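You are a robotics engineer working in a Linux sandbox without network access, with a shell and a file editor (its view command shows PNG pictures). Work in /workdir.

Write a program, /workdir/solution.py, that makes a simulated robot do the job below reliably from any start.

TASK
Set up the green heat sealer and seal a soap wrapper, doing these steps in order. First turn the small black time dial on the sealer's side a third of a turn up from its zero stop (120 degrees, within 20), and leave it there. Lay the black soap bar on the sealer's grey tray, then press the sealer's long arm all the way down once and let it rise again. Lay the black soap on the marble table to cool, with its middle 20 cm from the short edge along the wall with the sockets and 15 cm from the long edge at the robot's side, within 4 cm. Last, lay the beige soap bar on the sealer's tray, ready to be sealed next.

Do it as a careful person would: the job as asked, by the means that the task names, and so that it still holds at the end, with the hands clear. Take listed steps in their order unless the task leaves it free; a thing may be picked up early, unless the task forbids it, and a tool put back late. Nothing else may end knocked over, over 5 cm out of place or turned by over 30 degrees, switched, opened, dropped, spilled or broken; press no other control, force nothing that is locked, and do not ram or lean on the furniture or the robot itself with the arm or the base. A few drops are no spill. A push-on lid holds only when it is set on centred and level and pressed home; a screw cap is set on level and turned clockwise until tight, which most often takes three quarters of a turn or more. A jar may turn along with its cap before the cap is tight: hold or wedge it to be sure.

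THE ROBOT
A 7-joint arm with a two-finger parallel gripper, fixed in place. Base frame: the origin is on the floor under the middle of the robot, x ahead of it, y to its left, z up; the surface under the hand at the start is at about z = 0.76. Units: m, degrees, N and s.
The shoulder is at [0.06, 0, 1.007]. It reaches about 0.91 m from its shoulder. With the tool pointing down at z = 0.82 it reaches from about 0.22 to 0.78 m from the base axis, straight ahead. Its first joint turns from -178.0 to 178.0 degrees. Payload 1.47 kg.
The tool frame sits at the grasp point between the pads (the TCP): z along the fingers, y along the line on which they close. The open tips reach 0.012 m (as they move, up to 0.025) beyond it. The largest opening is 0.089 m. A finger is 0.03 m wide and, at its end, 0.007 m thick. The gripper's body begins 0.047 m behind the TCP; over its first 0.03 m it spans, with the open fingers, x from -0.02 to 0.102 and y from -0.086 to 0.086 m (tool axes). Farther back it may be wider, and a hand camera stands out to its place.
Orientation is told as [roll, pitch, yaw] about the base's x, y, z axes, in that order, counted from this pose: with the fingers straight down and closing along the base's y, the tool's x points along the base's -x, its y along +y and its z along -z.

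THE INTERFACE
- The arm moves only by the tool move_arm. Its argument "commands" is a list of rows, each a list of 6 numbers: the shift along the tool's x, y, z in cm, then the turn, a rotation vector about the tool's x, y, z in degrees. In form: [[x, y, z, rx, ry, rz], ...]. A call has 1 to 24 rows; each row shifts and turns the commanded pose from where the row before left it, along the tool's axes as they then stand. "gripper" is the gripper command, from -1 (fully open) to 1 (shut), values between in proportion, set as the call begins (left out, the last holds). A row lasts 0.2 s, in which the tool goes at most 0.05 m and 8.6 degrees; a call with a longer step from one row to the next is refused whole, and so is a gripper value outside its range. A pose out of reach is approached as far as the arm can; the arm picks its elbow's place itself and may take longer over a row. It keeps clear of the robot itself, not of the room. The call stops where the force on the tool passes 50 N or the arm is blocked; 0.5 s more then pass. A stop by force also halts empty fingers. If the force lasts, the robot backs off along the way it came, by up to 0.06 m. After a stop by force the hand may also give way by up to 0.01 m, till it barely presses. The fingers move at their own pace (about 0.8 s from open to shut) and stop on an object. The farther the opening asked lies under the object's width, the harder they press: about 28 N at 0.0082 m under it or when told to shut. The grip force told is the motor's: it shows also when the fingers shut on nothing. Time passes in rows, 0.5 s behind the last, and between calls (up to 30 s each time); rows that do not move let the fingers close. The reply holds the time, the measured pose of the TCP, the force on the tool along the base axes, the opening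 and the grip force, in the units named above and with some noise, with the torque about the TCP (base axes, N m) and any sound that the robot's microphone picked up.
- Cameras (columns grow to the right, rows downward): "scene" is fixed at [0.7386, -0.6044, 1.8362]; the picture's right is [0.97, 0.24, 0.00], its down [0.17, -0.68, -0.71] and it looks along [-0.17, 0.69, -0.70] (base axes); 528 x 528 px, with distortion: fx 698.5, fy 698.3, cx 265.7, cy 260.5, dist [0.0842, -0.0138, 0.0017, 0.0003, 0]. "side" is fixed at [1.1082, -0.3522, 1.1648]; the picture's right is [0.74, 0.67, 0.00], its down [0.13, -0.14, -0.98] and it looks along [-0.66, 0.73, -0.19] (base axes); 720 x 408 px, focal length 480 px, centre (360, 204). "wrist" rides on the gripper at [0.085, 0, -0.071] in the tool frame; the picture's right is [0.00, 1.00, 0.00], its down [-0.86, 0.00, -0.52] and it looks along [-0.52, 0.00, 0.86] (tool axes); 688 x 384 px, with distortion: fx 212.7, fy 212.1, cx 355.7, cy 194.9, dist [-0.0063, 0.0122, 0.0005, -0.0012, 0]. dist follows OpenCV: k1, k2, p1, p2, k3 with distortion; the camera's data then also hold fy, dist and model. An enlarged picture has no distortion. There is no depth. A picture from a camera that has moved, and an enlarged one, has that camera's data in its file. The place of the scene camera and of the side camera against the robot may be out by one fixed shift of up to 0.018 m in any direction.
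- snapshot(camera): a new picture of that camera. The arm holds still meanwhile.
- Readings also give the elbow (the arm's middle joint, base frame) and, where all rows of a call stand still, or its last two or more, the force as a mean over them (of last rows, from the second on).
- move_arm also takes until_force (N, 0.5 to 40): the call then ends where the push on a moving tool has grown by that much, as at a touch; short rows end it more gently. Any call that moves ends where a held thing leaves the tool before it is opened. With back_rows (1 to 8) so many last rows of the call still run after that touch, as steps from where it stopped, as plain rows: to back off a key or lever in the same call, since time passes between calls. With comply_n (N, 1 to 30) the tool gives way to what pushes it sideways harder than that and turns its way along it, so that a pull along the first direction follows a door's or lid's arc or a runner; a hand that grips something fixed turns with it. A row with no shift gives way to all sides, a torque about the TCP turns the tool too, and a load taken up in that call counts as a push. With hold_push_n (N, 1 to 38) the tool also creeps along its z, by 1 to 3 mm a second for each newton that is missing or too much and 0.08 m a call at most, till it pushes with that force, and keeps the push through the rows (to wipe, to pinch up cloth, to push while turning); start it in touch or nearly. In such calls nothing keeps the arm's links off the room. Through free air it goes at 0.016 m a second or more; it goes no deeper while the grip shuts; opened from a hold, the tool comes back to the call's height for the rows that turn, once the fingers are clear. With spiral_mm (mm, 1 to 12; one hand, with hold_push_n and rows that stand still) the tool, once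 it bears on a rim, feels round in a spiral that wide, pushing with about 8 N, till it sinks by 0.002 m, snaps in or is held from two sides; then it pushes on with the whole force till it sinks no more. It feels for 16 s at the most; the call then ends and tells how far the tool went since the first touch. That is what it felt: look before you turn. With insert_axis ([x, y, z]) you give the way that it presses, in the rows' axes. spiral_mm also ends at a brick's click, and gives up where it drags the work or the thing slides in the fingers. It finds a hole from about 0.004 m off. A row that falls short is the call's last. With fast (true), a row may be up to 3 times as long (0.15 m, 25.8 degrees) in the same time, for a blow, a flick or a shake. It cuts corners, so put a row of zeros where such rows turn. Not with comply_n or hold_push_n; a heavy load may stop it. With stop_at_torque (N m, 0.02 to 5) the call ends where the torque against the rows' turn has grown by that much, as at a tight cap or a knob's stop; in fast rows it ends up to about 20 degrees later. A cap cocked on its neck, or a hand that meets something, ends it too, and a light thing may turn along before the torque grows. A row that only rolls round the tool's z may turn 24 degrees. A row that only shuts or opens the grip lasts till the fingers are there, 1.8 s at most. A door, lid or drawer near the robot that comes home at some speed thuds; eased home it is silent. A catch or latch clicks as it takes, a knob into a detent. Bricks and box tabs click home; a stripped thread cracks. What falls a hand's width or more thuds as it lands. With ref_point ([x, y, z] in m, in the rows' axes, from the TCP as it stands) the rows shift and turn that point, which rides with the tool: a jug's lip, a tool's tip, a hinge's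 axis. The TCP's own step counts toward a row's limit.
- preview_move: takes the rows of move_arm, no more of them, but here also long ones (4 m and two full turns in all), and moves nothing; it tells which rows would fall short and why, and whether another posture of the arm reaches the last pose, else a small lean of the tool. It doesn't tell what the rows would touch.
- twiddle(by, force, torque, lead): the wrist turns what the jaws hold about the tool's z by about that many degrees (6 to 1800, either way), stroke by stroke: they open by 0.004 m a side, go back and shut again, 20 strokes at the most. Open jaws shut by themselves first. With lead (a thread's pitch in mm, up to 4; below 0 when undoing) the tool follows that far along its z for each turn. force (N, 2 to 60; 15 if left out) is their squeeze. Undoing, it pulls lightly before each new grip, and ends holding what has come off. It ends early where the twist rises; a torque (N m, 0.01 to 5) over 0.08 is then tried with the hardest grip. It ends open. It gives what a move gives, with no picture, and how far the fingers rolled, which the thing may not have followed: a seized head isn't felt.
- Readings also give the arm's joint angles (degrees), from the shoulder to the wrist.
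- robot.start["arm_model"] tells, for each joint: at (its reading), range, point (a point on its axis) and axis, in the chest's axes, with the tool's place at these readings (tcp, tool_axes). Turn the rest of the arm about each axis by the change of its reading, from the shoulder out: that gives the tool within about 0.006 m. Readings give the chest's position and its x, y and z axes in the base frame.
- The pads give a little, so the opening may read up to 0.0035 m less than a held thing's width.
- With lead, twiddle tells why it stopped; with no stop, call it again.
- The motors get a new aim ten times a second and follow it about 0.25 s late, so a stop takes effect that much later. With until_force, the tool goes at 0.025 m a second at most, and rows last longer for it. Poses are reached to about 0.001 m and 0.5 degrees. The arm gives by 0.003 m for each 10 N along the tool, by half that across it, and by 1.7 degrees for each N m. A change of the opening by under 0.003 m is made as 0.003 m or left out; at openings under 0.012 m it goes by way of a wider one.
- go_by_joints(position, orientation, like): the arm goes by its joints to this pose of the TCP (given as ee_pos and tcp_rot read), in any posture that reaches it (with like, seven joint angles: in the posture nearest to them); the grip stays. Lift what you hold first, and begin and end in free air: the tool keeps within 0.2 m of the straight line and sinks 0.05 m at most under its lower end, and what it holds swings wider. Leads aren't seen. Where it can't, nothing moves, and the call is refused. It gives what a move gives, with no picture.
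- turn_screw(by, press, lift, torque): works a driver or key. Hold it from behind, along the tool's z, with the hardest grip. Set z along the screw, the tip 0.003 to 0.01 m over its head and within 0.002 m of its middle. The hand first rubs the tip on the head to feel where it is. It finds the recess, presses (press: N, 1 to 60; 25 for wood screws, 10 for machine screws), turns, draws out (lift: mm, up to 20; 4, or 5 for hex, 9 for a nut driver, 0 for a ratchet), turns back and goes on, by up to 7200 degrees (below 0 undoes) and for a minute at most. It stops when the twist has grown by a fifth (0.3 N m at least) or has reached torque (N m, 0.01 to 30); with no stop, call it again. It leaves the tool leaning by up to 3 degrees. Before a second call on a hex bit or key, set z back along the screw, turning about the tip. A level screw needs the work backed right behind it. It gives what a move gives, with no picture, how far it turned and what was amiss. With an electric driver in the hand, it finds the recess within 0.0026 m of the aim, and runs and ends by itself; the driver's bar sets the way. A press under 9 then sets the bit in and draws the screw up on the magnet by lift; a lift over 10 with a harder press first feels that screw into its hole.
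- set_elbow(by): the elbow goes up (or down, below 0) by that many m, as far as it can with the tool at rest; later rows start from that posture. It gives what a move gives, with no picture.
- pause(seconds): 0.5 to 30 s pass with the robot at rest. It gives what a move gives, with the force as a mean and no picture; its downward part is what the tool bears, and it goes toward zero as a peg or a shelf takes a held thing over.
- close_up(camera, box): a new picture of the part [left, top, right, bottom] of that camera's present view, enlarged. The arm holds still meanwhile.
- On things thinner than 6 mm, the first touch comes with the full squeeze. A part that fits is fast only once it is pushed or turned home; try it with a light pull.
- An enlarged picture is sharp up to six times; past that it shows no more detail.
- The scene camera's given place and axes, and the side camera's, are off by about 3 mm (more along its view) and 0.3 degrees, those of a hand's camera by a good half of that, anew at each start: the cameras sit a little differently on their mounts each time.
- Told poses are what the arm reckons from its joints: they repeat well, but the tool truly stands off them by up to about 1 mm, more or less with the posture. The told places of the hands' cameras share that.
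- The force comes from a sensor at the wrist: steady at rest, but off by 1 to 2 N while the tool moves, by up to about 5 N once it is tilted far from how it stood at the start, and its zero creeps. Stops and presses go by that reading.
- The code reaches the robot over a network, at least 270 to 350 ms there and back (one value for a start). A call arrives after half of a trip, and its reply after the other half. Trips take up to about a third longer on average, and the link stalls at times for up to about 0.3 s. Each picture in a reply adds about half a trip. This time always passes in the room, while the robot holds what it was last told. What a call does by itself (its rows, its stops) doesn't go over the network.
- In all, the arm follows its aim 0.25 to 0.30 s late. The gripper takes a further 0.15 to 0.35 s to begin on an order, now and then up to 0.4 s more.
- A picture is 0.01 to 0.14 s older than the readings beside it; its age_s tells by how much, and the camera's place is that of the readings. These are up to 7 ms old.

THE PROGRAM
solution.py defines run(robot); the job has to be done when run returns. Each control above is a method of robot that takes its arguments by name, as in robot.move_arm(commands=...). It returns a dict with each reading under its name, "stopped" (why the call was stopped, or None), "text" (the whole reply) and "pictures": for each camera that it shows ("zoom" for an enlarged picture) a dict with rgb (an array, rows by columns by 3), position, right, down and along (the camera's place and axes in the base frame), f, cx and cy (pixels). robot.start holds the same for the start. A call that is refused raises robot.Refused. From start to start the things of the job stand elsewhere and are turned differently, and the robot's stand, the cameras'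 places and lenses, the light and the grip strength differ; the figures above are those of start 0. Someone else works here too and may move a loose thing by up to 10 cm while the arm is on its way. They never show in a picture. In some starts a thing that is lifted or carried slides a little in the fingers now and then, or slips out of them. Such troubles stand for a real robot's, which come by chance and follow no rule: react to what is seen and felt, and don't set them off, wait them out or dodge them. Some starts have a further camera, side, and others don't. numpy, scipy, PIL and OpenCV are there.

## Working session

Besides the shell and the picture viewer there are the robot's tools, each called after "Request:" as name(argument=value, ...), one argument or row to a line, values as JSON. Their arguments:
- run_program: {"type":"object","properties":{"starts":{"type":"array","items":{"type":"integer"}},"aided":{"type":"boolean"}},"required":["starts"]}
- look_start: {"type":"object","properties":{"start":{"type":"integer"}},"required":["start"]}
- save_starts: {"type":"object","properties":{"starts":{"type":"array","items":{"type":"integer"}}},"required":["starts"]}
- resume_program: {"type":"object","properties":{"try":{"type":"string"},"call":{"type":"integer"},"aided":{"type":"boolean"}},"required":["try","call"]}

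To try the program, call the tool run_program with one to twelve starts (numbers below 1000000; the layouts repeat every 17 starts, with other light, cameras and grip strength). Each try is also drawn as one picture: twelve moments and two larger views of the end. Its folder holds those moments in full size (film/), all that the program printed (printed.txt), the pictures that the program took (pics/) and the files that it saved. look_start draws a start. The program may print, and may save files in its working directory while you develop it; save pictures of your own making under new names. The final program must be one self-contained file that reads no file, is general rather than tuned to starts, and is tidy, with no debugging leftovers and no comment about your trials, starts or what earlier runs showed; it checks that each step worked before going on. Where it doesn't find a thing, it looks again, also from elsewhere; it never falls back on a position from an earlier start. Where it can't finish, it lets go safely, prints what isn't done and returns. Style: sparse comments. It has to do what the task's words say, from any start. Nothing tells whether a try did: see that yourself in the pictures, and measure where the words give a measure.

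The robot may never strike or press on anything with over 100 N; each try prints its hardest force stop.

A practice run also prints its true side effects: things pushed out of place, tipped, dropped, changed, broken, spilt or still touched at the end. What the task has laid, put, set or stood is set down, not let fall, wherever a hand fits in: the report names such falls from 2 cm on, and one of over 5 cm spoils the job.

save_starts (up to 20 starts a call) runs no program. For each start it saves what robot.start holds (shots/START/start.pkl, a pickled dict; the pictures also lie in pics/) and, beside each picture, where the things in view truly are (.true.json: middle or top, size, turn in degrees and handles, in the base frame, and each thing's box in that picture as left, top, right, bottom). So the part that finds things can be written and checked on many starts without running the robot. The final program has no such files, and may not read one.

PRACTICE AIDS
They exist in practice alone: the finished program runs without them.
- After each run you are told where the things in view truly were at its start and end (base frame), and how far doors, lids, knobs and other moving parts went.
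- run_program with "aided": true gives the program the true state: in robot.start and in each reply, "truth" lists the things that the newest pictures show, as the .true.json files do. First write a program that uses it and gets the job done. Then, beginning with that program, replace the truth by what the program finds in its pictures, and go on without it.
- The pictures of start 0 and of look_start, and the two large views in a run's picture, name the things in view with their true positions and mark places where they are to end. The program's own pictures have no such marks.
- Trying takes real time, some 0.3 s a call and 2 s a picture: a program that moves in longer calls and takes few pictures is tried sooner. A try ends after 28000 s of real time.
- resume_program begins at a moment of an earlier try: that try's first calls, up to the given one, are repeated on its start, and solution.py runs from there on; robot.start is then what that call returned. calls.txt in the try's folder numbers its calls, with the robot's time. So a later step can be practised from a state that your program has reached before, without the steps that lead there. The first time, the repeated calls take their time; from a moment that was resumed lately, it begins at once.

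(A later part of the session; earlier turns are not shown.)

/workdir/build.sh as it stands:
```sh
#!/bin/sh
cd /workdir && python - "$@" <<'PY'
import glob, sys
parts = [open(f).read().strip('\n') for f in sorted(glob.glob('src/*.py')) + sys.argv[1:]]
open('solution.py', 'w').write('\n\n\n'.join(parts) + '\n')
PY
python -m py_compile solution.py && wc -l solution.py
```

```bash
cd /workdir && cat src/e_job.py
```

```text
# --------------------------------------------------------------------- job

SURVEY_VIEWS = [hand([0.47, 0.03, 1.20], 0, 15), hand([0.55, 0.03, 1.22], 10, 28),
                hand([0.42, -0.12, 1.22], -20, 12), hand([0.42, 0.05, 1.12], 25, 15)]
DIAL_SWING = (-30.0, 10.0)  # the tray is in the hand's way beyond this
DIAL_OPENING = 0.034


def carried_along(grasp, before, after):
    """The grasp moved as the bar's estimate has; the bar's two ends are alike."""
    spin = min((after.R @ np.diag(s) @ before.R.T for s in SIGNS if s.prod() > 0), key=lambda R: -np.trace(R))
    return replace(grasp, p=after.p + spin @ (grasp.p - before.p), R=spin @ grasp.R)


class Job:
    def __init__(self, robot):
        self.arm = Arm(robot)
        self.work = None
        self.held_width = None

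    # Looking

    def survey(self):
        arm = self.arm
        arm.move(arm.swung(arm.pose, SURVEY_VIEWS[0].p), gripper=-1)
        for view in SURVEY_VIEWS:
            arm.go_by_joints(view)
            picture = arm.picture()
            marble = marble_colour(picture, [0.42, 0.03, TABLE_Z])
            sealer, match = find_sealer(picture, marble)
            corner = find_corner(picture, sealer) if match > 0.65 else None
            if corner:
                self.work = Workplace(arm, picture, marble, sealer, corner)
                return
        raise Unfinished("the sealer and the table's corner can't be seen")

    def unwind(self, shape):
        """High over the open table there is room to bring the joints back to their plain posture."""
        arm, high = self.arm, self.table_views()[0]
        arm.follow(self.work.route(arm.swung(arm.pose, high.p), shape, 0.03))
        if arm.pose.p[2] > TABLE_Z + 0.18:
            arm.go_by_joints(high)

    def travel(self, goal, opening=MAX_OPENING):
        shape = np.vstack([hand_shape(self.arm.opening), hand_shape(opening)])
        for attempt in range(3):
            if attempt or self.arm.wound_up():
                self.unwind(shape)
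            if self.arm.follow(self.work.route(goal, shape, 0.03), gripper=grip_command(opening)):
                return
        raise Unfinished("the arm can't get to where it has to be")

    def look(self, *colours):
        return self.work.spot_soaps(self.arm.picture(), colours or COLOURS)

    def sealer_views(self):
        return [self.work.sealer @ hand(*view) for view in
                (([-0.02, -0.13, 0.36], 0, 32), ([0.0, -0.14, 0.27], -90, -15), ([-0.12, -0.20, 0.42], 10, 30))]

    def table_views(self):
        return [self.work.corner @ hand(*view) for view in
                (([0.25, -0.38, 0.42], 0, 15), ([0.22, -0.22, 0.28], 0, 10), ([0.28, -0.62, 0.34], -20, 15))]

    def close_views(self, place):
        """Two slanting views of a place, which between them show how a bar lies there."""
        x, y, _ = self.work.corner.inverse()(place)
        stands = [(max(x - back, 0.18), min(y, -0.17) - aside) for back, aside in ((0.07, 0.14), (0.17, -0.01))]
        return [self.work.corner @ hand([*stand, 0.22], 0, 15 + 100 * (x - stand[0])) for stand in stands]

    def picture_from(self, view):
        self.travel(view)
        return self.arm.picture()

    def inspect_sealer(self):
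        """Find the whole sealer afresh; returns the bars in sight and the lever's angle."""
        work = self.work
        for view in self.sealer_views():
            picture = self.picture_from(view)
            sealer = work.spot_sealer(picture)
            if sealer:
                return work.spot_soaps(picture, COLOURS), lever_angle(picture, work.marble, sealer)
        raise Unfinished("the sealer with its arm up can't be seen")

    def locate(self, colour):
        """Search for a bar, first closely where it is expected and then from one view after another."""
        work = self.work
        work.soaps.pop(colour, None)
        if colour in work.expected:
            work.search([self.picture_from(view) for view in self.close_views(work.expected[colour])], colour)
        for view in self.table_views()[:1] + self.sealer_views()[:2] + self.table_views()[1:]:
            if colour not in work.soaps:
                work.spot_soaps(self.picture_from(view), COLOURS)
        if colour not in work.soaps:
            raise Unfinished(f"the {colour} soap can't be found")
        return work.soaps[colour]

    def rise(self, opening):
        """Open the fingers and go straight up as far as there is room."""
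        self.arm.grip(opening)
        self.held_width = None
        self.arm.move(self.arm.pose.shifted(CARRY_HEIGHT * Z), step=0.012)
        points, height = self.arm.pose(hand_shape(opening)), 0.0
        while height < HOVER - CARRY_HEIGHT and self.work.clearance(points + (height + 0.013) * Z, None) > 0.003:
            height += 0.013
        self.arm.move(self.arm.pose.shifted(height * Z))

    # The dial

    def dial_pose(self, swing, back=0.0, standoff=0.003):
        """Fingers either side of the knob, slanting so that the hand's body clears the housing."""
        corner = np.array([-FINGER_HALF, 0, fingertip(2 * KNOB_RADIUS) + back])
        fingers = hand([0, -standoff, -0.002], -90, -25) @ Pose(-corner, np.eye(3))
        return self.work.sealer @ Pose(np.zeros(3), turn(Y, swing)) @ fingers

    def dial_arc(self, first, last, degrees):
        return [self.dial_pose(a) for a in np.linspace(first, last, int(abs(last - first) / degrees) + 2)[1:]]

    def read_dial(self, back):
        """Look at the dial from close by; returns its turn from the zero stop, or None."""
        work = self.work
        self.arm.move(self.dial_pose(0, back), gripper=grip_command(DIAL_OPENING + 0.012))
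        picture = self.arm.picture()
        work.spot_soaps(picture, COLOURS)
        zoom = self.arm.close_up(picture, work.sealer.p, 0.05)
        sealer, match = find_dial(zoom, work.marble, work.sealer)
        if match < 0.55 or np.linalg.norm(sealer.p - work.sealer.p) > 0.025:
            return None
        # A picture tells distance less well than direction, so the table's height has half a say.
        work.sealer = sealer.shifted((work.corner.p[2] + DIAL_HEIGHT - sealer.p[2]) / 2 * Z)
        pointer = read_pointer(zoom, sealer)
        return None if pointer is None else pointer - POINTER_AT_ZERO

    def feel_for_label(self, swing):
        """Touch the housing beside the knob with the fingertips to learn just how far away it is."""
        arm, work = self.arm, self.work
        start = self.dial_pose(swing, standoff=0.009)
        arm.move(self.dial_pose(swing, 0.04, 0.009), gripper=grip_command(DIAL_OPENING))
        if not arm.move(start, step=0.004, until_force=6):
            return False
        if arm.follow(line(arm.pose, self.dial_pose(swing, standoff=-0.006), 0.0007), until_force=2.5):
            return False
        inward = work.sealer.R[:, 1]
        work.sealer = work.sealer.shifted(inward * (inward @ (arm.pose.p - self.dial_pose(swing, standoff=0).p)))
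        return arm.move(self.dial_pose(swing))

    def stroke(self, first, last):
        """Grip the knob, centre on it by how the hand is drawn aside, turn it and let go."""
        arm, work, aimed = self.arm, self.work, self.dial_pose(first)
        arm.grip(2 * KNOB_RADIUS - 0.008)
        turned = abs(arm.opening - 2 * KNOB_RADIUS) < 0.004
        if turned:
            closing = aimed.R[:, 1]
            work.sealer = work.sealer.shifted(closing * (closing @ (arm.pose.p - aimed.p)))
            turned = arm.follow(self.dial_arc(first, last, 4), aimed=aimed, until_force=20)
        arm.grip(DIAL_OPENING)
        return turned

    def turn_dial(self, by):
        arm = self.arm
        strokes = int(abs(by) / (np.ptp(DIAL_SWING) + 2)) + 1
        first, last = sorted((DIAL_SWING[1] - abs(by) / strokes, DIAL_SWING[1]), reverse=by < 0)
        going = self.feel_for_label(first) and self.stroke(first, last)
        for _ in range(strokes - 1):
            going = (going and arm.follow(self.dial_arc(last, first, 7), aimed=self.dial_pose(last))
                     and self.stroke(first, last))
        arm.move(arm.pose @ Pose(-0.04 * Z, np.eye(3)), step=0.01)

    def bars_at_dial(self):
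        points = np.vstack([self.dial_pose(swing, back, 0.006)(hand_shape(DIAL_OPENING))
                            for swing in DIAL_SWING for back in (0, 0.03)])
        return [colour for colour, soap in self.work.soaps.items() if soap.distance(points).min() < 0.008]

    def set_dial(self):
        for _ in range(6):
            self.inspect_sealer()
            self.travel(self.dial_pose(0, 0.12), DIAL_OPENING + 0.012)
            if self.read_dial(0.12) is None:
                continue
            for _ in range(3):
                setting = None if self.bars_at_dial() else self.read_dial(0.045)
                if setting is None:
                    break
                if abs(setting - DIAL_TURN) < 7:
                    self.arm.move(self.dial_pose(0, 0.12))
                    return
                self.turn_dial(DIAL_TURN - setting)
            self.arm.move(self.dial_pose(0, 0.12))
            for colour in self.bars_at_dial():
                self.clear_away(colour)
        raise Unfinished("the dial doesn't come to its setting")

    # The soap

    def holding(self):
        return self.held_width is not None and abs(self.arm.opening - self.held_width) < 0.006

    def aim(self, colour, grasp):
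        """The grasp corrected by a new look at the bar; None if that has gone or lies too far off."""
        work, before = self.work, self.work.soaps[colour]
        if colour not in self.look():
            del work.soaps[colour]
            return None
        moved = carried_along(grasp, before, work.soaps[colour])
        close = np.linalg.norm(moved.p - grasp.p) < 0.012 and moved.angle_to(grasp) < 8
        return moved if close and work.grasp_crowding(colour, moved) < np.inf else None

    def pick(self, colour, grasp):
        """Close in on the bar, checking at each stage that it is still there; the final grasp or None."""
        arm, work = self.arm, self.work
        self.travel(grasp.shifted(HOVER * Z), grasp.opening)
        for _ in range(2):
            grasp = self.aim(colour, grasp)
            if grasp is None or not arm.move(grasp.shifted(CARRY_HEIGHT * Z), step=0.015):
                return None
        if not arm.move(grasp, step=0.003, until_force=5):
            return None
        expected = work.soaps[colour]
        if np.linalg.norm(self.look(colour).get(colour, expected).p - expected.p) > 0.02:
            return None
        work.soaps[colour] = expected
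        arm.grip(0.0)
        self.held_width = grasp.width
        return grasp if self.holding() else None

    def carry(self, colour, goal, shape):
        for attempt in range(3):
            if attempt == 2:
                self.unwind(shape)
            if not self.holding() or self.arm.follow(self.work.route(goal, shape, 0.018, colour)):
                return self.holding()
        raise Unfinished(f"the arm can't carry the {colour} soap to its place")

    def lower(self, pose):
        """Go down until the bar rests on something; returns how far above the pose that was."""
        arm, near = self.arm, pose.shifted(0.015 * Z)
        free = arm.steady_force()[2]
        for _ in range(3):
            way = line(arm.pose, near, 0.003) if arm.pose.p[2] > near.p[2] else [arm.pose]
            touched = not arm.follow(way + line(way[-1], pose.shifted(-0.008 * Z), 0.0012), until_force=4)
            if not touched or not self.holding() or arm.steady_force()[2] - free > 0.7:
                break
        return arm.pose.p[2] - pose.p[2]

    def lay(self, colour, grasp, spots):
        """Carry the gripped bar to a spot and set it down; False if it left the fingers on the way."""
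        arm, work = self.arm, self.work
        held = grasp.inverse() @ work.soaps.pop(colour)
        shape = np.vstack([hand_shape(grasp.width), held.samples()])
        arm.move(arm.pose.shifted(CARRY_HEIGHT * Z), step=0.008)
        for choice in (spots, spots, work.spare_spots, work.spare_spots):
            _, pose = work.plan_placing(colour, grasp, held, choice())
            if pose is None:
                continue
            if not self.carry(colour, pose.shifted(CARRY_HEIGHT * Z), shape):
                return False
            picture, sealer = arm.picture(), work.sealer
            if choice == work.tray_spots:
                work.spot_sealer(picture)
            work.spot_soaps(picture, [other(colour)])
            if work.sealer is not sealer or work.placing_crowding(colour, pose, held, grasp.width) == np.inf:
                continue
            if self.lower(pose) < 0.019 or not self.holding():
                return self.holding()
            arm.move(pose.shifted(CARRY_HEIGHT * Z), step=0.008)
        raise Unfinished(f"there is no free place for the {colour} soap")

    def transfer(self, colour, grasp, spots):
        """One go at moving a bar; returns where it is then seen to lie if it was properly set down."""
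        taken = self.pick(colour, grasp)
        if taken is None:
            self.work.failed_grasps.append(grasp)
        laid = taken is not None and self.lay(colour, taken, spots)
        if taken:
            self.work.expected[colour] = self.arm.pose.p
        if self.held_width or self.arm.pose.p[2] < grasp.p[2] + HOVER / 2:
            self.rise(release_opening(grasp.width) if taken else grasp.opening)
            if not laid or colour not in self.look():
                self.locate(colour)
        return self.work.soaps[colour] if laid else None

    def nudge(self, colour):
        """Slide a hemmed-in bar free or tip a standing one over; False if the fingers can't get at it."""
        arm, work = self.arm, self.work
        plan = work.plan_nudge(colour)
        if plan is None:
            return False
        start, shift, _ = plan
        self.travel(start.shifted(HOVER * Z), 0.0)
        if arm.move(start.shifted(0.022 * Z), step=0.006, until_force=4):
            arm.move(start, step=0.0015, until_force=3)
        pressed = arm.pose.shifted(-0.0015 * Z)
        arm.follow([pressed] + line(pressed, pressed.shifted(shift), 0.005), until_force=25)
        work.expected[colour] = work.soaps.pop(colour).p + shift
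        self.rise(0.0)
        self.locate(colour)
        return True

    def plan(self, colour, spots):
        if colour not in self.work.soaps:
            self.locate(colour)
        return self.work.plan_grasp(colour, spots())

    def clear_away(self, colour):
        """One go at getting a bar onto the open table; False if there is no way to."""
        grasp = self.plan(colour, self.work.spare_spots)
        if grasp is None:
            return self.nudge(colour)
        self.transfer(colour, grasp, self.work.spare_spots)
        return True

    def bring(self, colour, spots, in_place):
        for _ in range(14):
            grasp = self.plan(colour, spots)
            if grasp is None:
                neighbour = self.work.soaps.get(other(colour))
                taken = neighbour is not None and neighbour.distance(spots()[0][1]) < 0.075
                if not any(self.clear_away(which) for which in (colour, other(colour))[::-1 if taken else 1]):
                    break
                continue
            soap = self.transfer(colour, grasp, spots)
            if soap and in_place(soap):
                return
        raise Unfinished(f"the {colour} soap doesn't get to its place")

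    def load(self, colour):
        self.bring(colour, self.work.tray_spots, self.work.on_tray)

    def cool(self):
        self.bring("black", self.work.cooling_spots, self.work.cooling)

    # The lever

    def press_pose(self, angle, above=0.0):
        """The edge of the shut fingertips on the lever's handle, slanting no more than the reach needs."""
        def on_handle(lever, gap, tilt):
            spot = lever_frame(lever)([HANDLE_REACH, 0, HANDLE_TOP + gap])
            return self.work.sealer @ by_tip_edge(hand(spot, 15, tilt))

        return on_handle(angle, above, next((t for t in (40, 48, 56) if self.arm.reaches(on_handle(0, 0, t))), 62))

    def touch_handle(self):
        """With the black soap seen on the tray, bring the fingertips down onto the handle."""
        arm, work = self.arm, self.work
        for _ in range(5):
            seen, _ = self.inspect_sealer()
            if not work.on_tray(seen.get("black") or self.locate("black")):
                self.load("black")
                continue
            self.travel(self.press_pose(LEVER_RAISED, 0.04), 0.0)
            arm.move(self.press_pose(LEVER_RAISED, 0.015), step=0.01, until_force=5)
            touched = not arm.move(self.press_pose(LEVER_RAISED - 3), step=0.002, until_force=2)
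            if touched and abs(arm.pose.p[2] - self.press_pose(LEVER_RAISED).p[2]) < 0.008:
                return
            arm.move(self.press_pose(LEVER_RAISED, 0.04), step=0.01)
        raise Unfinished("the sealer's handle can't be felt")

    def press_home(self):
        """Follow the lever's arc down and ease on until it bears on the housing; True if it does."""
        arm = self.arm
        arm.follow([self.press_pose(a) for a in np.arange(LEVER_RAISED - 1, 0, -1)], until_force=15)
        spring = arm.steady_force()[2]
        for _ in range(5):
            arm.move(arm.pose.shifted(-0.007 * Z), step=0.0005)
            if arm.steady_force(1.0)[2] - spring > 3.5:
                return arm.pose.p[2] - self.press_pose(0).p[2] < 0.007
        return False

    def seal(self):
        arm = self.arm
        self.touch_handle()
        home = self.press_home()
        rising = [self.press_pose(a) for a in np.arange(1, LEVER_RAISED + 1, 1.5)]
        arm.follow([pose for pose in rising if pose.p[2] > arm.pose.p[2]])
        arm.move(self.press_pose(LEVER_RAISED, 0.05), step=0.01)
        if not home:
            raise Unfinished("the sealer's arm doesn't go all the way down")
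        if self.inspect_sealer()[1] < LEVER_RAISED - 6:
            raise Unfinished("the sealer's arm hasn't risen again")

    # The end

    def check_result(self):
        work = self.work
        for _ in range(3):
            seen = work.spot_soaps(self.picture_from(self.table_views()[0]), COLOURS)
            if not work.cooling(seen.get("black") or self.locate("black")):
                self.cool()
            elif not work.on_tray(self.inspect_sealer()[0].get("beige") or self.locate("beige")):
                self.load("beige")
            else:
                return
        raise Unfinished("the soaps don't stay in their places")

    def let_go(self):
        arm = self.arm
        if self.holding():
            arm.move(arm.pose.shifted(-0.15 * Z), step=0.002, until_force=4)
        if self.held_width:
            self.rise(release_opening(self.held_width))


def run(robot):
    job = Job(robot)
    steps = [("find the sealer and the table", job.survey),
             ("set the dial", job.set_dial),
             ("lay the black soap on the tray", lambda: job.load("black")),
             ("press the sealer's arm", job.seal),
             ("lay the black soap out to cool", job.cool),
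             ("lay the beige soap on the tray", lambda: job.load("beige")),
             ("check that both soaps are in place", job.check_result)]
    for number, (_, step) in enumerate(steps):
        try:
            step()
        except Exception as trouble:
            job.let_go()
            print(f"Stopped: {trouble}. Not done: {'; '.join(name for name, _ in steps[number:])}.")
            return
    print("Done: the dial is set, the black soap is sealed and cooling, the beige soap is on the tray.")
```

```bash
cd /workdir && cat dev/hooks.py dev/drops.py dev/dbrief.py dev/items2.py dev/bench2.py; ls runs | tail -20
```

```text
# ---- development hooks
import pickle as _pk, traceback as _tb
np.set_printoptions(precision=4, suppress=True, linewidth=220)
_LOG = open('dev.log', 'w'); _PICS = []; _ST = {'depth': 0, 'truth': [], 'n': 0}
def _log(*a): print('  ' * _ST['depth'] + ' '.join(str(x) for x in a), file=_LOG, flush=True)
def _d(v):
    if isinstance(v, Pose):
        h, t, l = Rotation.from_matrix(v.R @ (FLIP if v.R[2, 2] < 0 and not isinstance(v, Box) else np.eye(3))).as_euler('ZYX', degrees=True)
        return '<%s h%.1f t%.1f l%.1f%s>' % (v.p, h, -t, l, ' w%.3f o%.3f' % (v.width, v.opening) if isinstance(v, Grasp) else '')
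    if isinstance(v, dict): return '{' + ', '.join(k + ':' + _d(x) for k, x in v.items()) + '}'
    if isinstance(v, tuple): return '(' + ', '.join(_d(x) for x in v) + ')'
    if isinstance(v, (float, np.floating)): return '%.4f' % v
    if isinstance(v, (str, bool, np.bool_, int, type(None))): return str(v)
    return '.'
def _trace(owner, name, quiet=False):
    f = owner[name] if isinstance(owner, dict) else getattr(owner, name)
    def g(*a, **k):
        args = ' '.join(s for s in map(_d, a) if s != '.')
        if not quiet: _log('>', name, args)
        _ST['depth'] += 1
        try: r = f(*a, **k)
        finally: _ST['depth'] -= 1
        if quiet or r is not None: _log('<', name, [x for x in a if isinstance(x, str)] or '', _d(r))
        return r
    owner.__setitem__(name, g) if isinstance(owner, dict) else setattr(owner, name, g)
for _n in [n for n in vars(Job) if not n.startswith('_') and n not in ('dial_pose', 'dial_arc', 'press_pose', 'holding', 'sealer_views', 'table_views', 'aim', 'bars_at_dial', 'look', 'plan', 'close_views', 'picture_from')]: _trace(Job, _n)
for _n in ('find_sealer', 'find_dial', 'find_corner', 'find_soap', 'search_soap', 'read_pointer', 'lever_angle'): _trace(globals(), _n, True)
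_trace(Workplace, 'plan_grasp', True)
_trace(Workplace, 'plan_nudge', True)
class _Proxy:
    def __init__(s, r): s._r = r; s.start = r.start; s.Refused = r.Refused; s.last = r.start
    def __getattr__(s, name):
        def call(**k):
            k = _inject(s, name, k)
            o = getattr(s._r, name)(**k); _ST['n'] += 1
            if 'ee_pos' in o:
                s.last = o
                _log('#%d' % _ST['n'], name[:5], len(k.get('commands', [])), {a: round(b, 2) for a, b in k.items() if a in ('gripper', 'until_force')} or '', 't', o['t'], o['ee_pos'], 'F', o.get('mean force', o['ft_force']), 'w', o['grip_width'], o['grip_force'], 'q', [round(q) for q in o['joint angles']], o.get('heard', ''), (o['stopped'] or '')[:110])
            else:
                tr = [(t['name'][:11], t.get('now', t.get('centre')), *([t['yaw'], t['tilt']] if 'yaw' in t else [])) for t in o.get('truth', []) if t['name'] in ('soap bar', 'sealer time dial', 'sealer arm')]
                _log('#%d' % _ST['n'], name, tr)
                _PICS.append((name, o.get('truth'), np.array(s.last['ee_pos']), Rotation.from_euler('xyz', s.last['tcp_rot'], degrees=True).as_matrix() @ TOOL_AT_ZERO, s.last['grip_width']))
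            return o
        return call
def _inject(proxy, name, k): return k
_run = run
def run(robot):
    try: _run(_Proxy(robot))
    except Exception: _log(_tb.format_exc()); print(_tb.format_exc()[-600:])
    _pk.dump(_PICS, open('log.pkl', 'wb'))
_rng = np.random.default_rng()
_carry0 = Job.carry
_d0 = _d
def _d(v): return str(v) if isinstance(v, np.ndarray) and v.shape == (3,) else _d0(v)
def _carry(self, colour, goal, shape):
    if not _ST.pop('armed', False) or not self.holding():
        return _carry0(self, colour, goal, shape)
    arm, work = self.arm, self.work
    poses = work.route(goal, shape, 0.018, colour)
    fine = [arm.pose] + [q for a, b in zip([arm.pose] + poses, poses) for q in arm.between(a, b, 0.007, 2)]
    local = np.array([work.sealer.inverse()(p.p) for p in fine])
    out = np.maximum(TRAY_LO[:2] - local[:, :2], local[:, :2] - TRAY_HI[:2]).max(1)
    near = np.nonzero((out > 0.0) & (out < 0.055))[0]
    k = int(_rng.choice(near)) if len(near) and _rng.random() < 0.92 else int(_rng.integers(1, len(fine)))
    arm.follow(fine[:k:4] + [fine[k]])
    if self.holding():
        arm.follow(fine[k:k + 13:4], gripper=grip_command(release_opening(self.held_width)))
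        _log('DROP', colour, local[k]); _ST['drops'] = _ST.get('drops', 0) + 1
        arm.grip(0.0)
    return self.holding()
Job.carry = _carry
def _run(robot):
    job = Job(robot); job.survey(); job.set_dial() if _DIAL else job.inspect_sealer()
    colour = COLOURS[int(_rng.random() < 0.5)]
    try:
        for k in range(_CYCLES):
            for step in (lambda: job.load(colour), lambda: job.bring(colour, job.work.cooling_spots, job.work.cooling)):
                _ST['armed'] = True
                step()
                _log('RECOVERED')
    except Unfinished as e:
        job.let_go(); _log('FAILED', e); print('FAILED', k, e)
_CYCLES, _DIAL = 2, False
import sys,glob,re
tot=[0,0]
for d in sorted(glob.glob('/workdir/runs/%s_start*'%sys.argv[1]),key=lambda s:int(s.split('start')[-1])):
    L=open(d+'/dev.log').read().split('\n'); out=[]; want=False; colour=None
    for l in L:
        s=l.strip()
        if s.startswith('DROP'): colour=s.split()[1]; out.append('\n   D-'+colour[:2]); want=True; tot[0]+=1
        elif s.startswith('> nudge'): out.append('NUDGE')
        elif s.startswith('< plan_nudge'): out.append('none' if s.endswith('None') else '%s%s'%('B' if s.endswith('True)') else 'T',re.search(r', (\[.*\])',s).group(1).replace(' ','')[:-3]+']')); want=True
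        elif want and s.startswith('#') and 'snapshot' in s:
            tr=[t for t in eval(s.split('snapshot')[1]) if t[0]=='soap bar']
            if tr: t=tr[colour=='beige'] if len(tr)==2 else tr[0]; out.append('%s(%.3f,%.3f,%.3f y%d t%d)'%(s.split()[0],*t[1],t[2],t[3])); want=False
        elif s.startswith('> clear_away'): out.append('away-'+s.split()[2][:2])
        elif s.startswith('> locate'): out.append('loc')
        elif s.startswith('> pick'): out.append('pick')
        elif s.startswith('< pick'): out.append('ok')
        elif s.startswith(('FAILED','Traceback')): out.append(s); tot[1]+=1
        if s.startswith('#') and ('stopped' in s or 'short' in s) and 'as much as was asked' not in s and 'left the' not in s: out.append('[%s %s]'%(s.split()[0],s.split(']')[-1].strip()[:60]))
    txt=' '.join(out).split('\n')
    keep=[t for t in txt[1:] if len(sys.argv)>2 or 'NUDGE' in t or 'FAILED' in t or '[' in t or t.count('pick')>t.count('ok') or 'away' in t]
    print(d.split('/')[-1],len(txt)-1,'drops',*['\n'+k for k in keep])
print('drops, failures',tot)
"""Pictures with the true place of the dropped bar: (run, file, colour, centre, yaw, tilt, sealer pivot, p, R, w)."""
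import sys,re; sys.path.insert(0,'/workdir/dev')
from v1 import *
out=[]
for run in sorted(sum([glob.glob('/workdir/runs/%s_start*'%a) for a in sys.argv[1:]],[])):
    if not os.path.exists(run+'/log.pkl'): continue
    L=pickle.load(open(run+'/log.pkl','rb')); fs=sorted(f for f in glob.glob(run+'/pics/*.png') if '/000_' not in f)
    if len(fs)!=len(L): print('skip',run,len(fs),len(L)); continue
    log=open(run+'/dev.log').read(); m=re.search(r'DROP (\w+)',log)
    if not m: continue
    colour=m.group(1); pivot=[t for t in L[0][1] if t['name']=='sealer time dial'][0]['pivot']
    bars=[t for t in L[0][1] if t['name']=='soap bar']; oth=np.array(bars[-1 if colour=='black' else 0]['centre'])
    for f,(name,truth,p,R,w) in zip(fs,L):
        bars=[t for t in truth if t['name']=='soap bar']; mine=None
        if len(bars)==2: mine=bars[colour=='beige']; oth=np.array(bars[colour=='black']['centre'])
        elif bars and np.linalg.norm(np.array(bars[0]['centre'])-oth)>0.01: mine=bars[0]
        if mine and name=='snapshot': out.append(dict(run=run,f=f,first=fs[0],first_pose=L[0][2:],colour=colour,centre=np.array(mine['centre']),yaw=mine['yaw'],tilt=mine['tilt'],z=mine['foot_top_z'],pivot=pivot,pose=(p,R,w)))
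pickle.dump(out,open('/workdir/dev/items2.pkl','wb'))
import collections; print(len(out),collections.Counter((o['colour'],o['tilt'],round(o['centre'][2],2)) for o in out).most_common(30))
import sys,os,time; os.environ['OMP_NUM_THREADS']='1'; os.environ['OPENBLAS_NUM_THREADS']='1'; sys.path.insert(0,'/workdir/dev')
from v1 import *
from multiprocessing import Pool
import collections
cv2.setNumThreads(1); np.set_printoptions(precision=3,suppress=True,linewidth=200)
items=pickle.load(open('/workdir/dev/items2.pkl','rb'))
def pic(f,pose):
    c=json.load(open(f.replace('.png','.json'))); c['rgb']=cv2.imread(f)[...,::-1]
    return S.Picture(c,S.Pose(pose[0],pose[1]),pose[2]),c
def kind(it):
    h=it['z'][1]-it['z'][0]; lo=it['z'][0]
    if min(abs(lo-0.76),abs(lo-0.818))>0.006: return 'air'
    if h<0.027: return ('flat' if it['tilt']<90 else 'flip') if lo<0.79 else 'tray'
    return 'edge' if abs(h-0.055)<0.002 and abs(it['tilt']-90)<3 else 'end' if abs(h-0.08)<0.002 and abs(it['tilt']-90)<3 else 'lean'
def tbox(it):
    k=kind(it); R={'edge':S.turn(S.X,90),'end':S.turn(S.Y,90),'lean':S.turn(S.Y,60)}.get(k,np.eye(3))
    return S.Box(it['centre'],S.turn(S.Z,it['yaw'])@R,S.SOAP/2)
M={}
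def setup(it):
    if it['run'] not in M:
        P=pic(it['first'],it['first_pose'])[0]; m=S.marble_colour(P,[0.42,0.03,0.76]); M[it['run']]=m,S.find_sealer(P,m)[0]
    return M[it['run']]
def vis(it):
    P,_=pic(it['f'],it['pose']); b=tbox(it); px=P.project(b.samples(0.01)); ok=np.all((px>=0)&(px<P.size-1),1); q=np.clip(px,0,P.size-1).astype(int)
    return (ok&(P.open_view[q[:,1],q[:,0]]>0)).mean()
def tilt(it): R=it['pose'][1]; return round(np.degrees(np.arccos(-R[2,2])))
def groups():
    G=[]
    for n,it in enumerate(items[:-1]):
        nx=items[n+1]
        if nx['run']!=it['run'] or np.linalg.norm(nx['centre']-it['centre'])>0.002 or kind(it)=='air': continue
        if '026_' not in it['run'] and abs(it['pose'][0][2]-0.98)<0.006 and abs(nx['pose'][0][2]-0.98)<0.006 and nx['pose'][0][1]-it['pose'][0][1]>0.12: G.append((n,n+1))
        elif '025_' in it['run'] and tilt(it)==32 and tilt(nx)==15 and kind(it)!='flat': G.append((n,n+1))
    return G
def one(g):
    it=items[g[0]]; marble,sealer=setup(it); Ps=[pic(items[n]['f'],items[n]['pose'])[0] for n in g]; b=tbox(it); rng=np.random.default_rng(g[0])
    place=b.p+rng.normal(0,0.03,3); place[2]=0.79
    t0=time.time(); s,m=S.search_soap(Ps,marble,it['colour'],sealer,place); dt=time.time()-t0
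    e=np.linalg.norm(s.p-b.p); top=s.corners()[:,2].max()-it['z'][1]
    ang=min(s.angle_to(S.Pose(b.p,b.R@np.diag(g))) for g in S.SIGNS if g.prod()>0)
    return dict(n=g[0],g=g,kind=kind(it),colour=it['colour'],m=float(m),e=e,top=top,ang=ang,dt=dt,s=(s.p,s.R),all=[(round(a),round(float(m),2),round(1000*np.linalg.norm(s.p-b.p))) for a,s,m in getattr(S,'DEBUG',[])])
def good(r): return r['e']<0.013 and abs(r['top'])<0.015 and (r['ang']<15 or r['kind'] in('lean','end'))
def montage(R,name='m1'):
    tiles=[]
    for r,n in [(r,n) for r in R[:12] for n in r['g']]:
        it=items[n]; marble,sealer=setup(it); P,c=pic(it['f'],it['pose']); sh=S.Sheet.facing(P,it['centre'],0.17,0.001)
        rgb=cv2.remap(np.ascontiguousarray(c['rgb'][...,::-1]),P.project(sh.points).astype(np.float32),None,cv2.INTER_LINEAR); rgb=np.clip(rgb*1.3,0,255).astype(np.uint8)
        ev=cv2.cvtColor((S.soapness(sh,marble,it['colour'])*200).astype(np.uint8),cv2.COLOR_GRAY2BGR)
        if r['s']:
            cl=S.painted_soap(sh,S.Pose(*r['s'])); ev[cv2.morphologyEx(cl,cv2.MORPH_GRADIENT,np.ones((2,2),np.uint8))>0]=(0,0,255)
        t=np.hstack([rgb,ev]); cv2.putText(t,'%d %s m%.2f e%.0f'%(r['n'],r['kind'],r['m'],1000*r['e']),(2,12),0,0.45,(0,255,0),1); tiles.append(t)
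    while len(tiles)%4: tiles.append(0*tiles[0])
    cv2.imwrite('/workdir/dev/%s.png'%name,np.vstack([np.hstack(tiles[k:k+4]) for k in range(0,len(tiles),4)]))
if __name__=='__main__':
    for a in sys.argv[1:]: exec(a,S.__dict__)
    with Pool(2) as p: R=p.map(one,groups(),2)
    pickle.dump(R,open('/workdir/dev/res2.pkl','wb'))
    for key in sorted({(r['colour'],r['kind']) for r in R}):
        A=[r for r in R if (r['colour'],r['kind'])==key]
        print(key,'n',len(A),'right',sum(good(r) for r in A),'match',np.round(np.percentile([r['m'] for r in A],[0,25,50]),2),'err',np.round(1000*np.percentile([r['e'] for r in A],[50,100])))
    print('time',np.percentile([r['dt'] for r in R],[50,100]))
    bad=[r for r in R if not good(r)]+sorted([r for r in R if good(r) and r['m']<0.6],key=lambda r:r['m'])
    for r in bad[:14]: print(r['n'],r['colour'],r['kind'],r['all'])
    if bad: montage(bad)
024_start5325
024_start5326
024_start5327
024_start5328
025_start0
025_start1
025_start2
025_start3
025_start4
025_start5
025_start6
025_start7
025_start8
025_start9
026_start1
026_start10
026_start12
026_start4
026_start7
026_start8
```

```bash
cd /workdir && ./build.sh dev/hooks.py dev/drops.py
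```

```text
1515 solution.py
```

Request:
run_program(
  starts=[0,1,2,3,4,5,6,7],
  aided=true,
)

```text
start 0: the program ran to its end; ended at 460 s after 237 calls; force stops 0; side effects: none; picture: runs/027_start0/film.png
truly, at the start (base frame, m): sealer time dial middle [0.62, 0.292, 0.79], turned to 0.0 degrees (shut 0.0, open 240.0); soap bar middle [0.475, 0.087, 0.772], turned 175.0 degrees; sealer tray top [0.755, 0.271, 0.818], turned 0.0 degrees; sealer arm middle [0.743, 0.34, 0.912], turned to 22.0 degrees (shut 22.0, open 0.0); marble table top [0.8, -0.515, 0.76], turned -90.0 degrees; soap bar middle [0.466, 0.238, 0.772], turned 113.0 degrees; heat sealer plug middle [0.515, 0.458, 0.93], turned 0.0 degrees
truly, at the end (base frame, m): sealer time dial middle [0.62, 0.292, 0.79], turned to 0.1 degrees (shut 0.0, open 240.0); soap bar middle [0.37, 0.245, 0.772], turned -75.0 degrees; sealer tray top [0.755, 0.271, 0.818], turned 0.0 degrees; sealer arm middle [0.743, 0.34, 0.912], turned to 22.0 degrees (shut 22.0, open 0.0); soap bar middle [0.491, 0.17, 0.772], turned 105.0 degrees; heat sealer cord middle [0.523, 0.422, 0.804]; heat sealer plug middle [0.515, 0.458, 0.93], turned 0.0 degrees; heat sealer middle [0.725, 0.262, 0.81], turned 0.0 degrees; zip pouch middle [0.715, 0.075, 0.776], turned -86.0 degrees; zip pouch middle [0.6, -0.08, 0.776], turned -8.0 degrees
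truly, parts that move: sealer time dial turns from 0 (shut) to 240 (open) degrees: 0 at the start, 0 to 0.1 on the way, 0.1 at the end; sealer arm turns from 22 (shut) to 0 (open) degrees: 22 at the start, 22 to 22 on the way, 22 at the end; parcel scale tare button slides from 0 (shut) to 2 (open) mm: -0 at the start, -0 to -0 on the way, -0 at the end; printer lid turns from 0 (shut) to 100 (open) degrees: -0 at the start, -0 to -0 on the way, -0 at the end

start 1: the program ran to its end; ended at 65 s after 34 calls; force stops 0; side effects: soap bar was let fall 2 cm into its place; picture: runs/027_start1/film.png
truly, at the start (base frame, m): sealer time dial middle [0.62, 0.293, 0.79], turned to 0.0 degrees (shut 0.0, open 240.0); soap bar middle [0.554, 0.074, 0.772], turned -6.0 degrees; sealer tray top [0.755, 0.271, 0.818], turned 0.0 degrees; sealer arm middle [0.743, 0.34, 0.912], turned to 22.0 degrees (shut 22.0, open 0.0); marble table top [0.8, -0.515, 0.76], turned -90.0 degrees; soap bar middle [0.495, 0.24, 0.772], turned -35.0 degrees; heat sealer plug middle [0.515, 0.458, 0.93], turned 0.0 degrees
truly, at the end (base frame, m): sealer time dial middle [0.62, 0.293, 0.79], turned to 0.0 degrees (shut 0.0, open 240.0); soap bar middle [0.554, 0.074, 0.772], turned -6.0 degrees; sealer tray top [0.755, 0.271, 0.818], turned 0.0 degrees; sealer arm middle [0.743, 0.34, 0.912], turned to 22.0 degrees (shut 22.0, open 0.0); soap bar middle [0.661, 0.239, 0.802], turned 4.0 degrees; zip pouch middle [0.6, -0.08, 0.776], turned -8.0 degrees; zip pouch middle [0.595, -0.3, 0.776], turned 6.0 degrees; zip pouch middle [0.715, 0.075, 0.776], turned -86.0 degrees
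truly, parts that move: sealer time dial turns from 0 (shut) to 240 (open) degrees: 0 at the start, 0 to 0 on the way, 0 at the end; sealer arm turns from 22 (shut) to 0 (open) degrees: 22 at the start, 22 to 22 on the way, 22 at the end; printer power key slides from 0 (shut) to 2 (open) mm: -0 at the start, -0 to -0 on the way, -0 at the end; printer lid turns from 0 (shut) to 100 (open) degrees: -0 at the start, -0 to -0 on the way, -0 at the end; parcel scale tare button slides from 0 (shut) to 2 (open) mm: -0 at the start, -0 to -0 on the way, -0 at the end
FAILED 0 the beige soap can't be found

start 2: the program ran to its end; ended at 75 s after 36 calls; force stops 0; side effects: soap bar was dropped, not set down; soap bar was let fall 8 cm into its place; picture: runs/027_start2/film.png
truly, at the start (base frame, m): sealer time dial middle [0.62, 0.292, 0.79], turned to 0.0 degrees (shut 0.0, open 240.0); soap bar middle [0.317, -0.046, 0.772], turned -158.0 degrees; sealer tray top [0.755, 0.271, 0.818], turned 0.0 degrees; sealer arm middle [0.743, 0.34, 0.912], turned to 22.0 degrees (shut 22.0, open 0.0); marble table top [0.8, -0.515, 0.76], turned -90.0 degrees; soap bar middle [0.426, 0.38, 0.772], turned -138.0 degrees
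truly, at the end (base frame, m): sealer time dial middle [0.62, 0.292, 0.79], turned to 0.0 degrees (shut 0.0, open 240.0); soap bar middle [0.573, 0.23, 0.772], turned 118.0 degrees; sealer tray top [0.755, 0.271, 0.818], turned 0.0 degrees; sealer arm middle [0.743, 0.34, 0.912], turned to 22.0 degrees (shut 22.0, open 0.0); soap bar middle [0.426, 0.38, 0.772], turned -138.0 degrees; zip pouch middle [0.6, -0.08, 0.776], turned -8.0 degrees; zip pouch middle [0.595, -0.3, 0.776], turned 6.0 degrees
truly, parts that move: sealer time dial turns from 0 (shut) to 240 (open) degrees: 0 at the start, 0 to 0 on the way, 0 at the end; sealer arm turns from 22 (shut) to 0 (open) degrees: 22 at the start, 22 to 22 on the way, 22 at the end; parcel scale tare button slides from 0 (shut) to 2 (open) mm: -0 at the start, -0 to -0 on the way, -0 at the end
FAILED 0 the black soap can't be found

start 3: the program ran to its end; ended at 694 s after 386 calls; force stops 0; side effects: soap bar was dropped, not set down; soap bar was let fall 5 cm into its place; picture: runs/027_start3/film.png
truly, at the start (base frame, m): sealer time dial middle [0.62, 0.293, 0.79], turned to 0.0 degrees (shut 0.0, open 240.0); soap bar middle [0.387, -0.116, 0.772], turned 103.0 degrees; sealer tray top [0.755, 0.271, 0.818], turned 0.0 degrees; sealer arm middle [0.743, 0.34, 0.912], turned to 22.0 degrees (shut 22.0, open 0.0); soap bar middle [0.468, 0.353, 0.772], turned 113.0 degrees; zip pouch middle [0.6, -0.08, 0.776], turned -8.0 degrees
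truly, at the end (base frame, m): sealer time dial middle [0.62, 0.293, 0.79], turned to 0.0 degrees (shut 0.0, open 240.0); soap bar middle [0.665, 0.231, 0.787], turned 88.0 degrees; sealer tray top [0.755, 0.271, 0.818], turned 0.0 degrees; sealer arm middle [0.743, 0.34, 0.912], turned to 22.0 degrees (shut 22.0, open 0.0); soap bar middle [0.489, 0.169, 0.772], turned 90.0 degrees; zip pouch middle [0.715, 0.075, 0.776], turned -86.0 degrees; heat sealer cord middle [0.523, 0.422, 0.804]; heat sealer plug middle [0.515, 0.458, 0.93], turned 0.0 degrees; heat sealer middle [0.725, 0.262, 0.81], turned 0.0 degrees; zip pouch middle [0.6, -0.08, 0.776], turned -8.0 degrees; parcel scale tare button middle [0.864, 0.005, 0.779], slid to -0.0 (shut 0.0, open 0.002)
truly, parts that move: sealer time dial turns from 0 (shut) to 240 (open) degrees: 0 at the start, 0 to 0 on the way, 0 at the end; sealer arm turns from 22 (shut) to 0 (open) degrees: 22 at the start, 22 to 22 on the way, 22 at the end; parcel scale tare button slides from 0 (shut) to 2 (open) mm: -0 at the start, -0 to -0 on the way, -0 at the end; printer lid turns from 0 (shut) to 100 (open) degrees: -0 at the start, -0 to -0 on the way, -0 at the end
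solution.py:1441: UserWarning: Gimbal lock detected. Setting third angle to zero since it is not possible to uniquely determine all angles.
  if isinstance(v, tuple): return '(' + ', '.join(_d(x) for x in v) + ')'
solution.py:1453: UserWarning: Gimbal lock detected. Setting third angle to zero since it is not possible to uniquely determine all angles.
  if quiet or r is not None: _log('<', name, [x for x in a if isinstance(x, str)] or '', _d(r))
FAILED 1 the black soap doesn't get to its place

start 4: the program ran to its end; ended at 403 s after 201 calls; force stops 0; side effects: none; picture: runs/027_start4/film.png
truly, at the start (base frame, m): sealer time dial middle [0.62, 0.292, 0.79], turned to 0.0 degrees (shut 0.0, open 240.0); soap bar middle [0.411, 0.121, 0.772], turned 109.0 degrees; sealer tray top [0.755, 0.271, 0.818], turned 0.0 degrees; sealer arm middle [0.743, 0.34, 0.912], turned to 22.0 degrees (shut 22.0, open 0.0); marble table top [0.8, -0.515, 0.76], turned -90.0 degrees; soap bar middle [0.327, 0.107, 0.772], turned -87.0 degrees
truly, at the end (base frame, m): sealer time dial middle [0.62, 0.292, 0.79], turned to -0.0 degrees (shut 0.0, open 240.0); soap bar middle [0.368, 0.249, 0.772], turned -30.0 degrees; sealer tray top [0.755, 0.271, 0.818], turned 0.0 degrees; sealer arm middle [0.743, 0.34, 0.912], turned to 22.0 degrees (shut 22.0, open 0.0); soap bar middle [0.327, 0.107, 0.772], turned -87.0 degrees; heat sealer cord middle [0.523, 0.422, 0.804]; heat sealer plug middle [0.515, 0.458, 0.93], turned 0.0 degrees; heat sealer middle [0.725, 0.262, 0.81], turned 0.0 degrees; zip pouch middle [0.715, 0.075, 0.776], turned -86.0 degrees; zip pouch middle [0.6, -0.08, 0.776], turned -8.0 degrees
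truly, parts that move: sealer time dial turns from 0 (shut) to 240 (open) degrees: 0 at the start, 0 to 0 on the way, -0 at the end; sealer arm turns from 22 (shut) to 0 (open) degrees: 22 at the start, 22 to 22 on the way, 22 at the end; parcel scale tare button slides from 0 (shut) to 2 (open) mm: -0 at the start, -0 to -0 on the way, -0 at the end; printer power key slides from 0 (shut) to 2 (open) mm: -0 at the start, -0 to -0 on the way, -0 at the end; printer lid turns from 0 (shut) to 100 (open) degrees: -0 at the start, -0 to -0 on the way, -0 at the end

start 5: the program ran to its end; ended at 369 s after 199 calls; force stops 0; side effects: none; picture: runs/027_start5/film.png
truly, at the start (base frame, m): sealer time dial middle [0.62, 0.292, 0.79], turned to 0.0 degrees (shut 0.0, open 240.0); soap bar middle [0.385, -0.092, 0.772], turned 1.0 degrees; sealer tray top [0.755, 0.271, 0.818], turned 0.0 degrees; sealer arm middle [0.743, 0.34, 0.912], turned to 22.0 degrees (shut 22.0, open 0.0); marble table top [0.8, -0.515, 0.76], turned -90.0 degrees; soap bar middle [0.48, 0.018, 0.772], turned -177.0 degrees
truly, at the end (base frame, m): 
truly, parts that move: sealer time dial turns from 0 (shut) to 240 (open) degrees: 0 at the start, 0 to 0 on the way, -0 at the end; sealer arm turns from 22 (shut) to 0 (open) degrees: 22 at the start, 22 to 22 on the way, 22 at the end; parcel scale tare button slides from 0 (shut) to 2 (open) mm: -0 at the start, -0 to -0 on the way, -0 at the end; printer lid turns from 0 (shut) to 100 (open) degrees: -0 at the start, -0 to -0 on the way, -0 at the end

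start 6: the program ran to its end; ended at 93 s after 45 calls; force stops 0; side effects: soap bar was let fall 4 cm into its place; picture: runs/027_start6/film.png
truly, at the start (base frame, m): sealer time dial middle [0.62, 0.292, 0.79], turned to 0.0 degrees (shut 0.0, open 240.0); soap bar middle [0.388, 0.21, 0.772], turned -88.0 degrees; sealer tray top [0.755, 0.271, 0.818], turned 0.0 degrees; sealer arm middle [0.743, 0.34, 0.912], turned to 22.0 degrees (shut 22.0, open 0.0); marble table top [0.8, -0.515, 0.76], turned -90.0 degrees; soap bar middle [0.488, -0.014, 0.772], turned -85.0 degrees
truly, at the end (base frame, m): sealer time dial middle [0.62, 0.292, 0.79], turned to -0.0 degrees (shut 0.0, open 240.0); soap bar middle [0.573, 0.227, 0.772], turned -47.0 degrees; sealer tray top [0.755, 0.271, 0.818], turned 0.0 degrees; sealer arm middle [0.743, 0.34, 0.912], turned to 22.0 degrees (shut 22.0, open 0.0); soap bar middle [0.488, -0.014, 0.772], turned -85.0 degrees; zip pouch middle [0.6, -0.08, 0.776], turned -8.0 degrees; zip pouch middle [0.595, -0.3, 0.776], turned 6.0 degrees
truly, parts that move: sealer time dial turns from 0 (shut) to 240 (open) degrees: 0 at the start, 0 to 0 on the way, -0 at the end; sealer arm turns from 22 (shut) to 0 (open) degrees: 22 at the start, 22 to 22 on the way, 22 at the end; parcel scale tare button slides from 0 (shut) to 2 (open) mm: -0 at the start, -0 to -0 on the way, -0 at the end; printer power key slides from 0 (shut) to 2 (open) mm: -0 at the start, -0 to -0 on the way, -0 at the end; printer lid turns from 0 (shut) to 100 (open) degrees: -0 at the start, -0 to -0 on the way, -0 at the end
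FAILED 0 the black soap can't be found

start 7: the program ran to its end; ended at 528 s after 259 calls; force stops 0; side effects: none; picture: runs/027_start7/film.png
truly, at the start (base frame, m): sealer time dial middle [0.67, 0.242, 0.79], turned to 0.0 degrees (shut 0.0, open 240.0); soap bar middle [0.416, 0.084, 0.772], turned 137.0 degrees; sealer tray top [0.805, 0.221, 0.818], turned 0.0 degrees; sealer arm middle [0.793, 0.29, 0.912], turned to 22.0 degrees (shut 22.0, open 0.0); marble table top [0.85, -0.565, 0.76], turned -90.0 degrees; soap bar middle [0.54, 0.178, 0.772], turned -129.0 degrees
truly, at the end (base frame, m): sealer time dial middle [0.67, 0.242, 0.79], turned to 0.1 degrees (shut 0.0, open 240.0); soap bar middle [0.422, 0.198, 0.772], turned -75.0 degrees; sealer tray top [0.805, 0.221, 0.818], turned 0.0 degrees; sealer arm middle [0.793, 0.29, 0.912], turned to 22.0 degrees (shut 22.0, open 0.0); soap bar middle [0.543, 0.119, 0.772], turned -135.0 degrees; heat sealer cord middle [0.573, 0.372, 0.804]; heat sealer plug middle [0.565, 0.408, 0.93], turned 0.0 degrees; heat sealer middle [0.775, 0.212, 0.81], turned 0.0 degrees; zip pouch middle [0.765, 0.025, 0.776], turned -86.0 degrees; zip pouch middle [0.65, -0.13, 0.776], turned -8.0 degrees
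truly, parts that move: sealer time dial turns from 0 (shut) to 240 (open) degrees: 0 at the start, 0 to 0.1 on the way, 0.1 at the end; sealer arm turns from 22 (shut) to 0 (open) degrees: 22 at the start, 22 to 22 on the way, 22 at the end; parcel scale tare button slides from 0 (shut) to 2 (open) mm: -0 at the start, -0 to -0 on the way, -0 at the end; printer lid turns from 0 (shut) to 100 (open) degrees: -0 at the start, -0 to -0 on the way, -0 at the end
```

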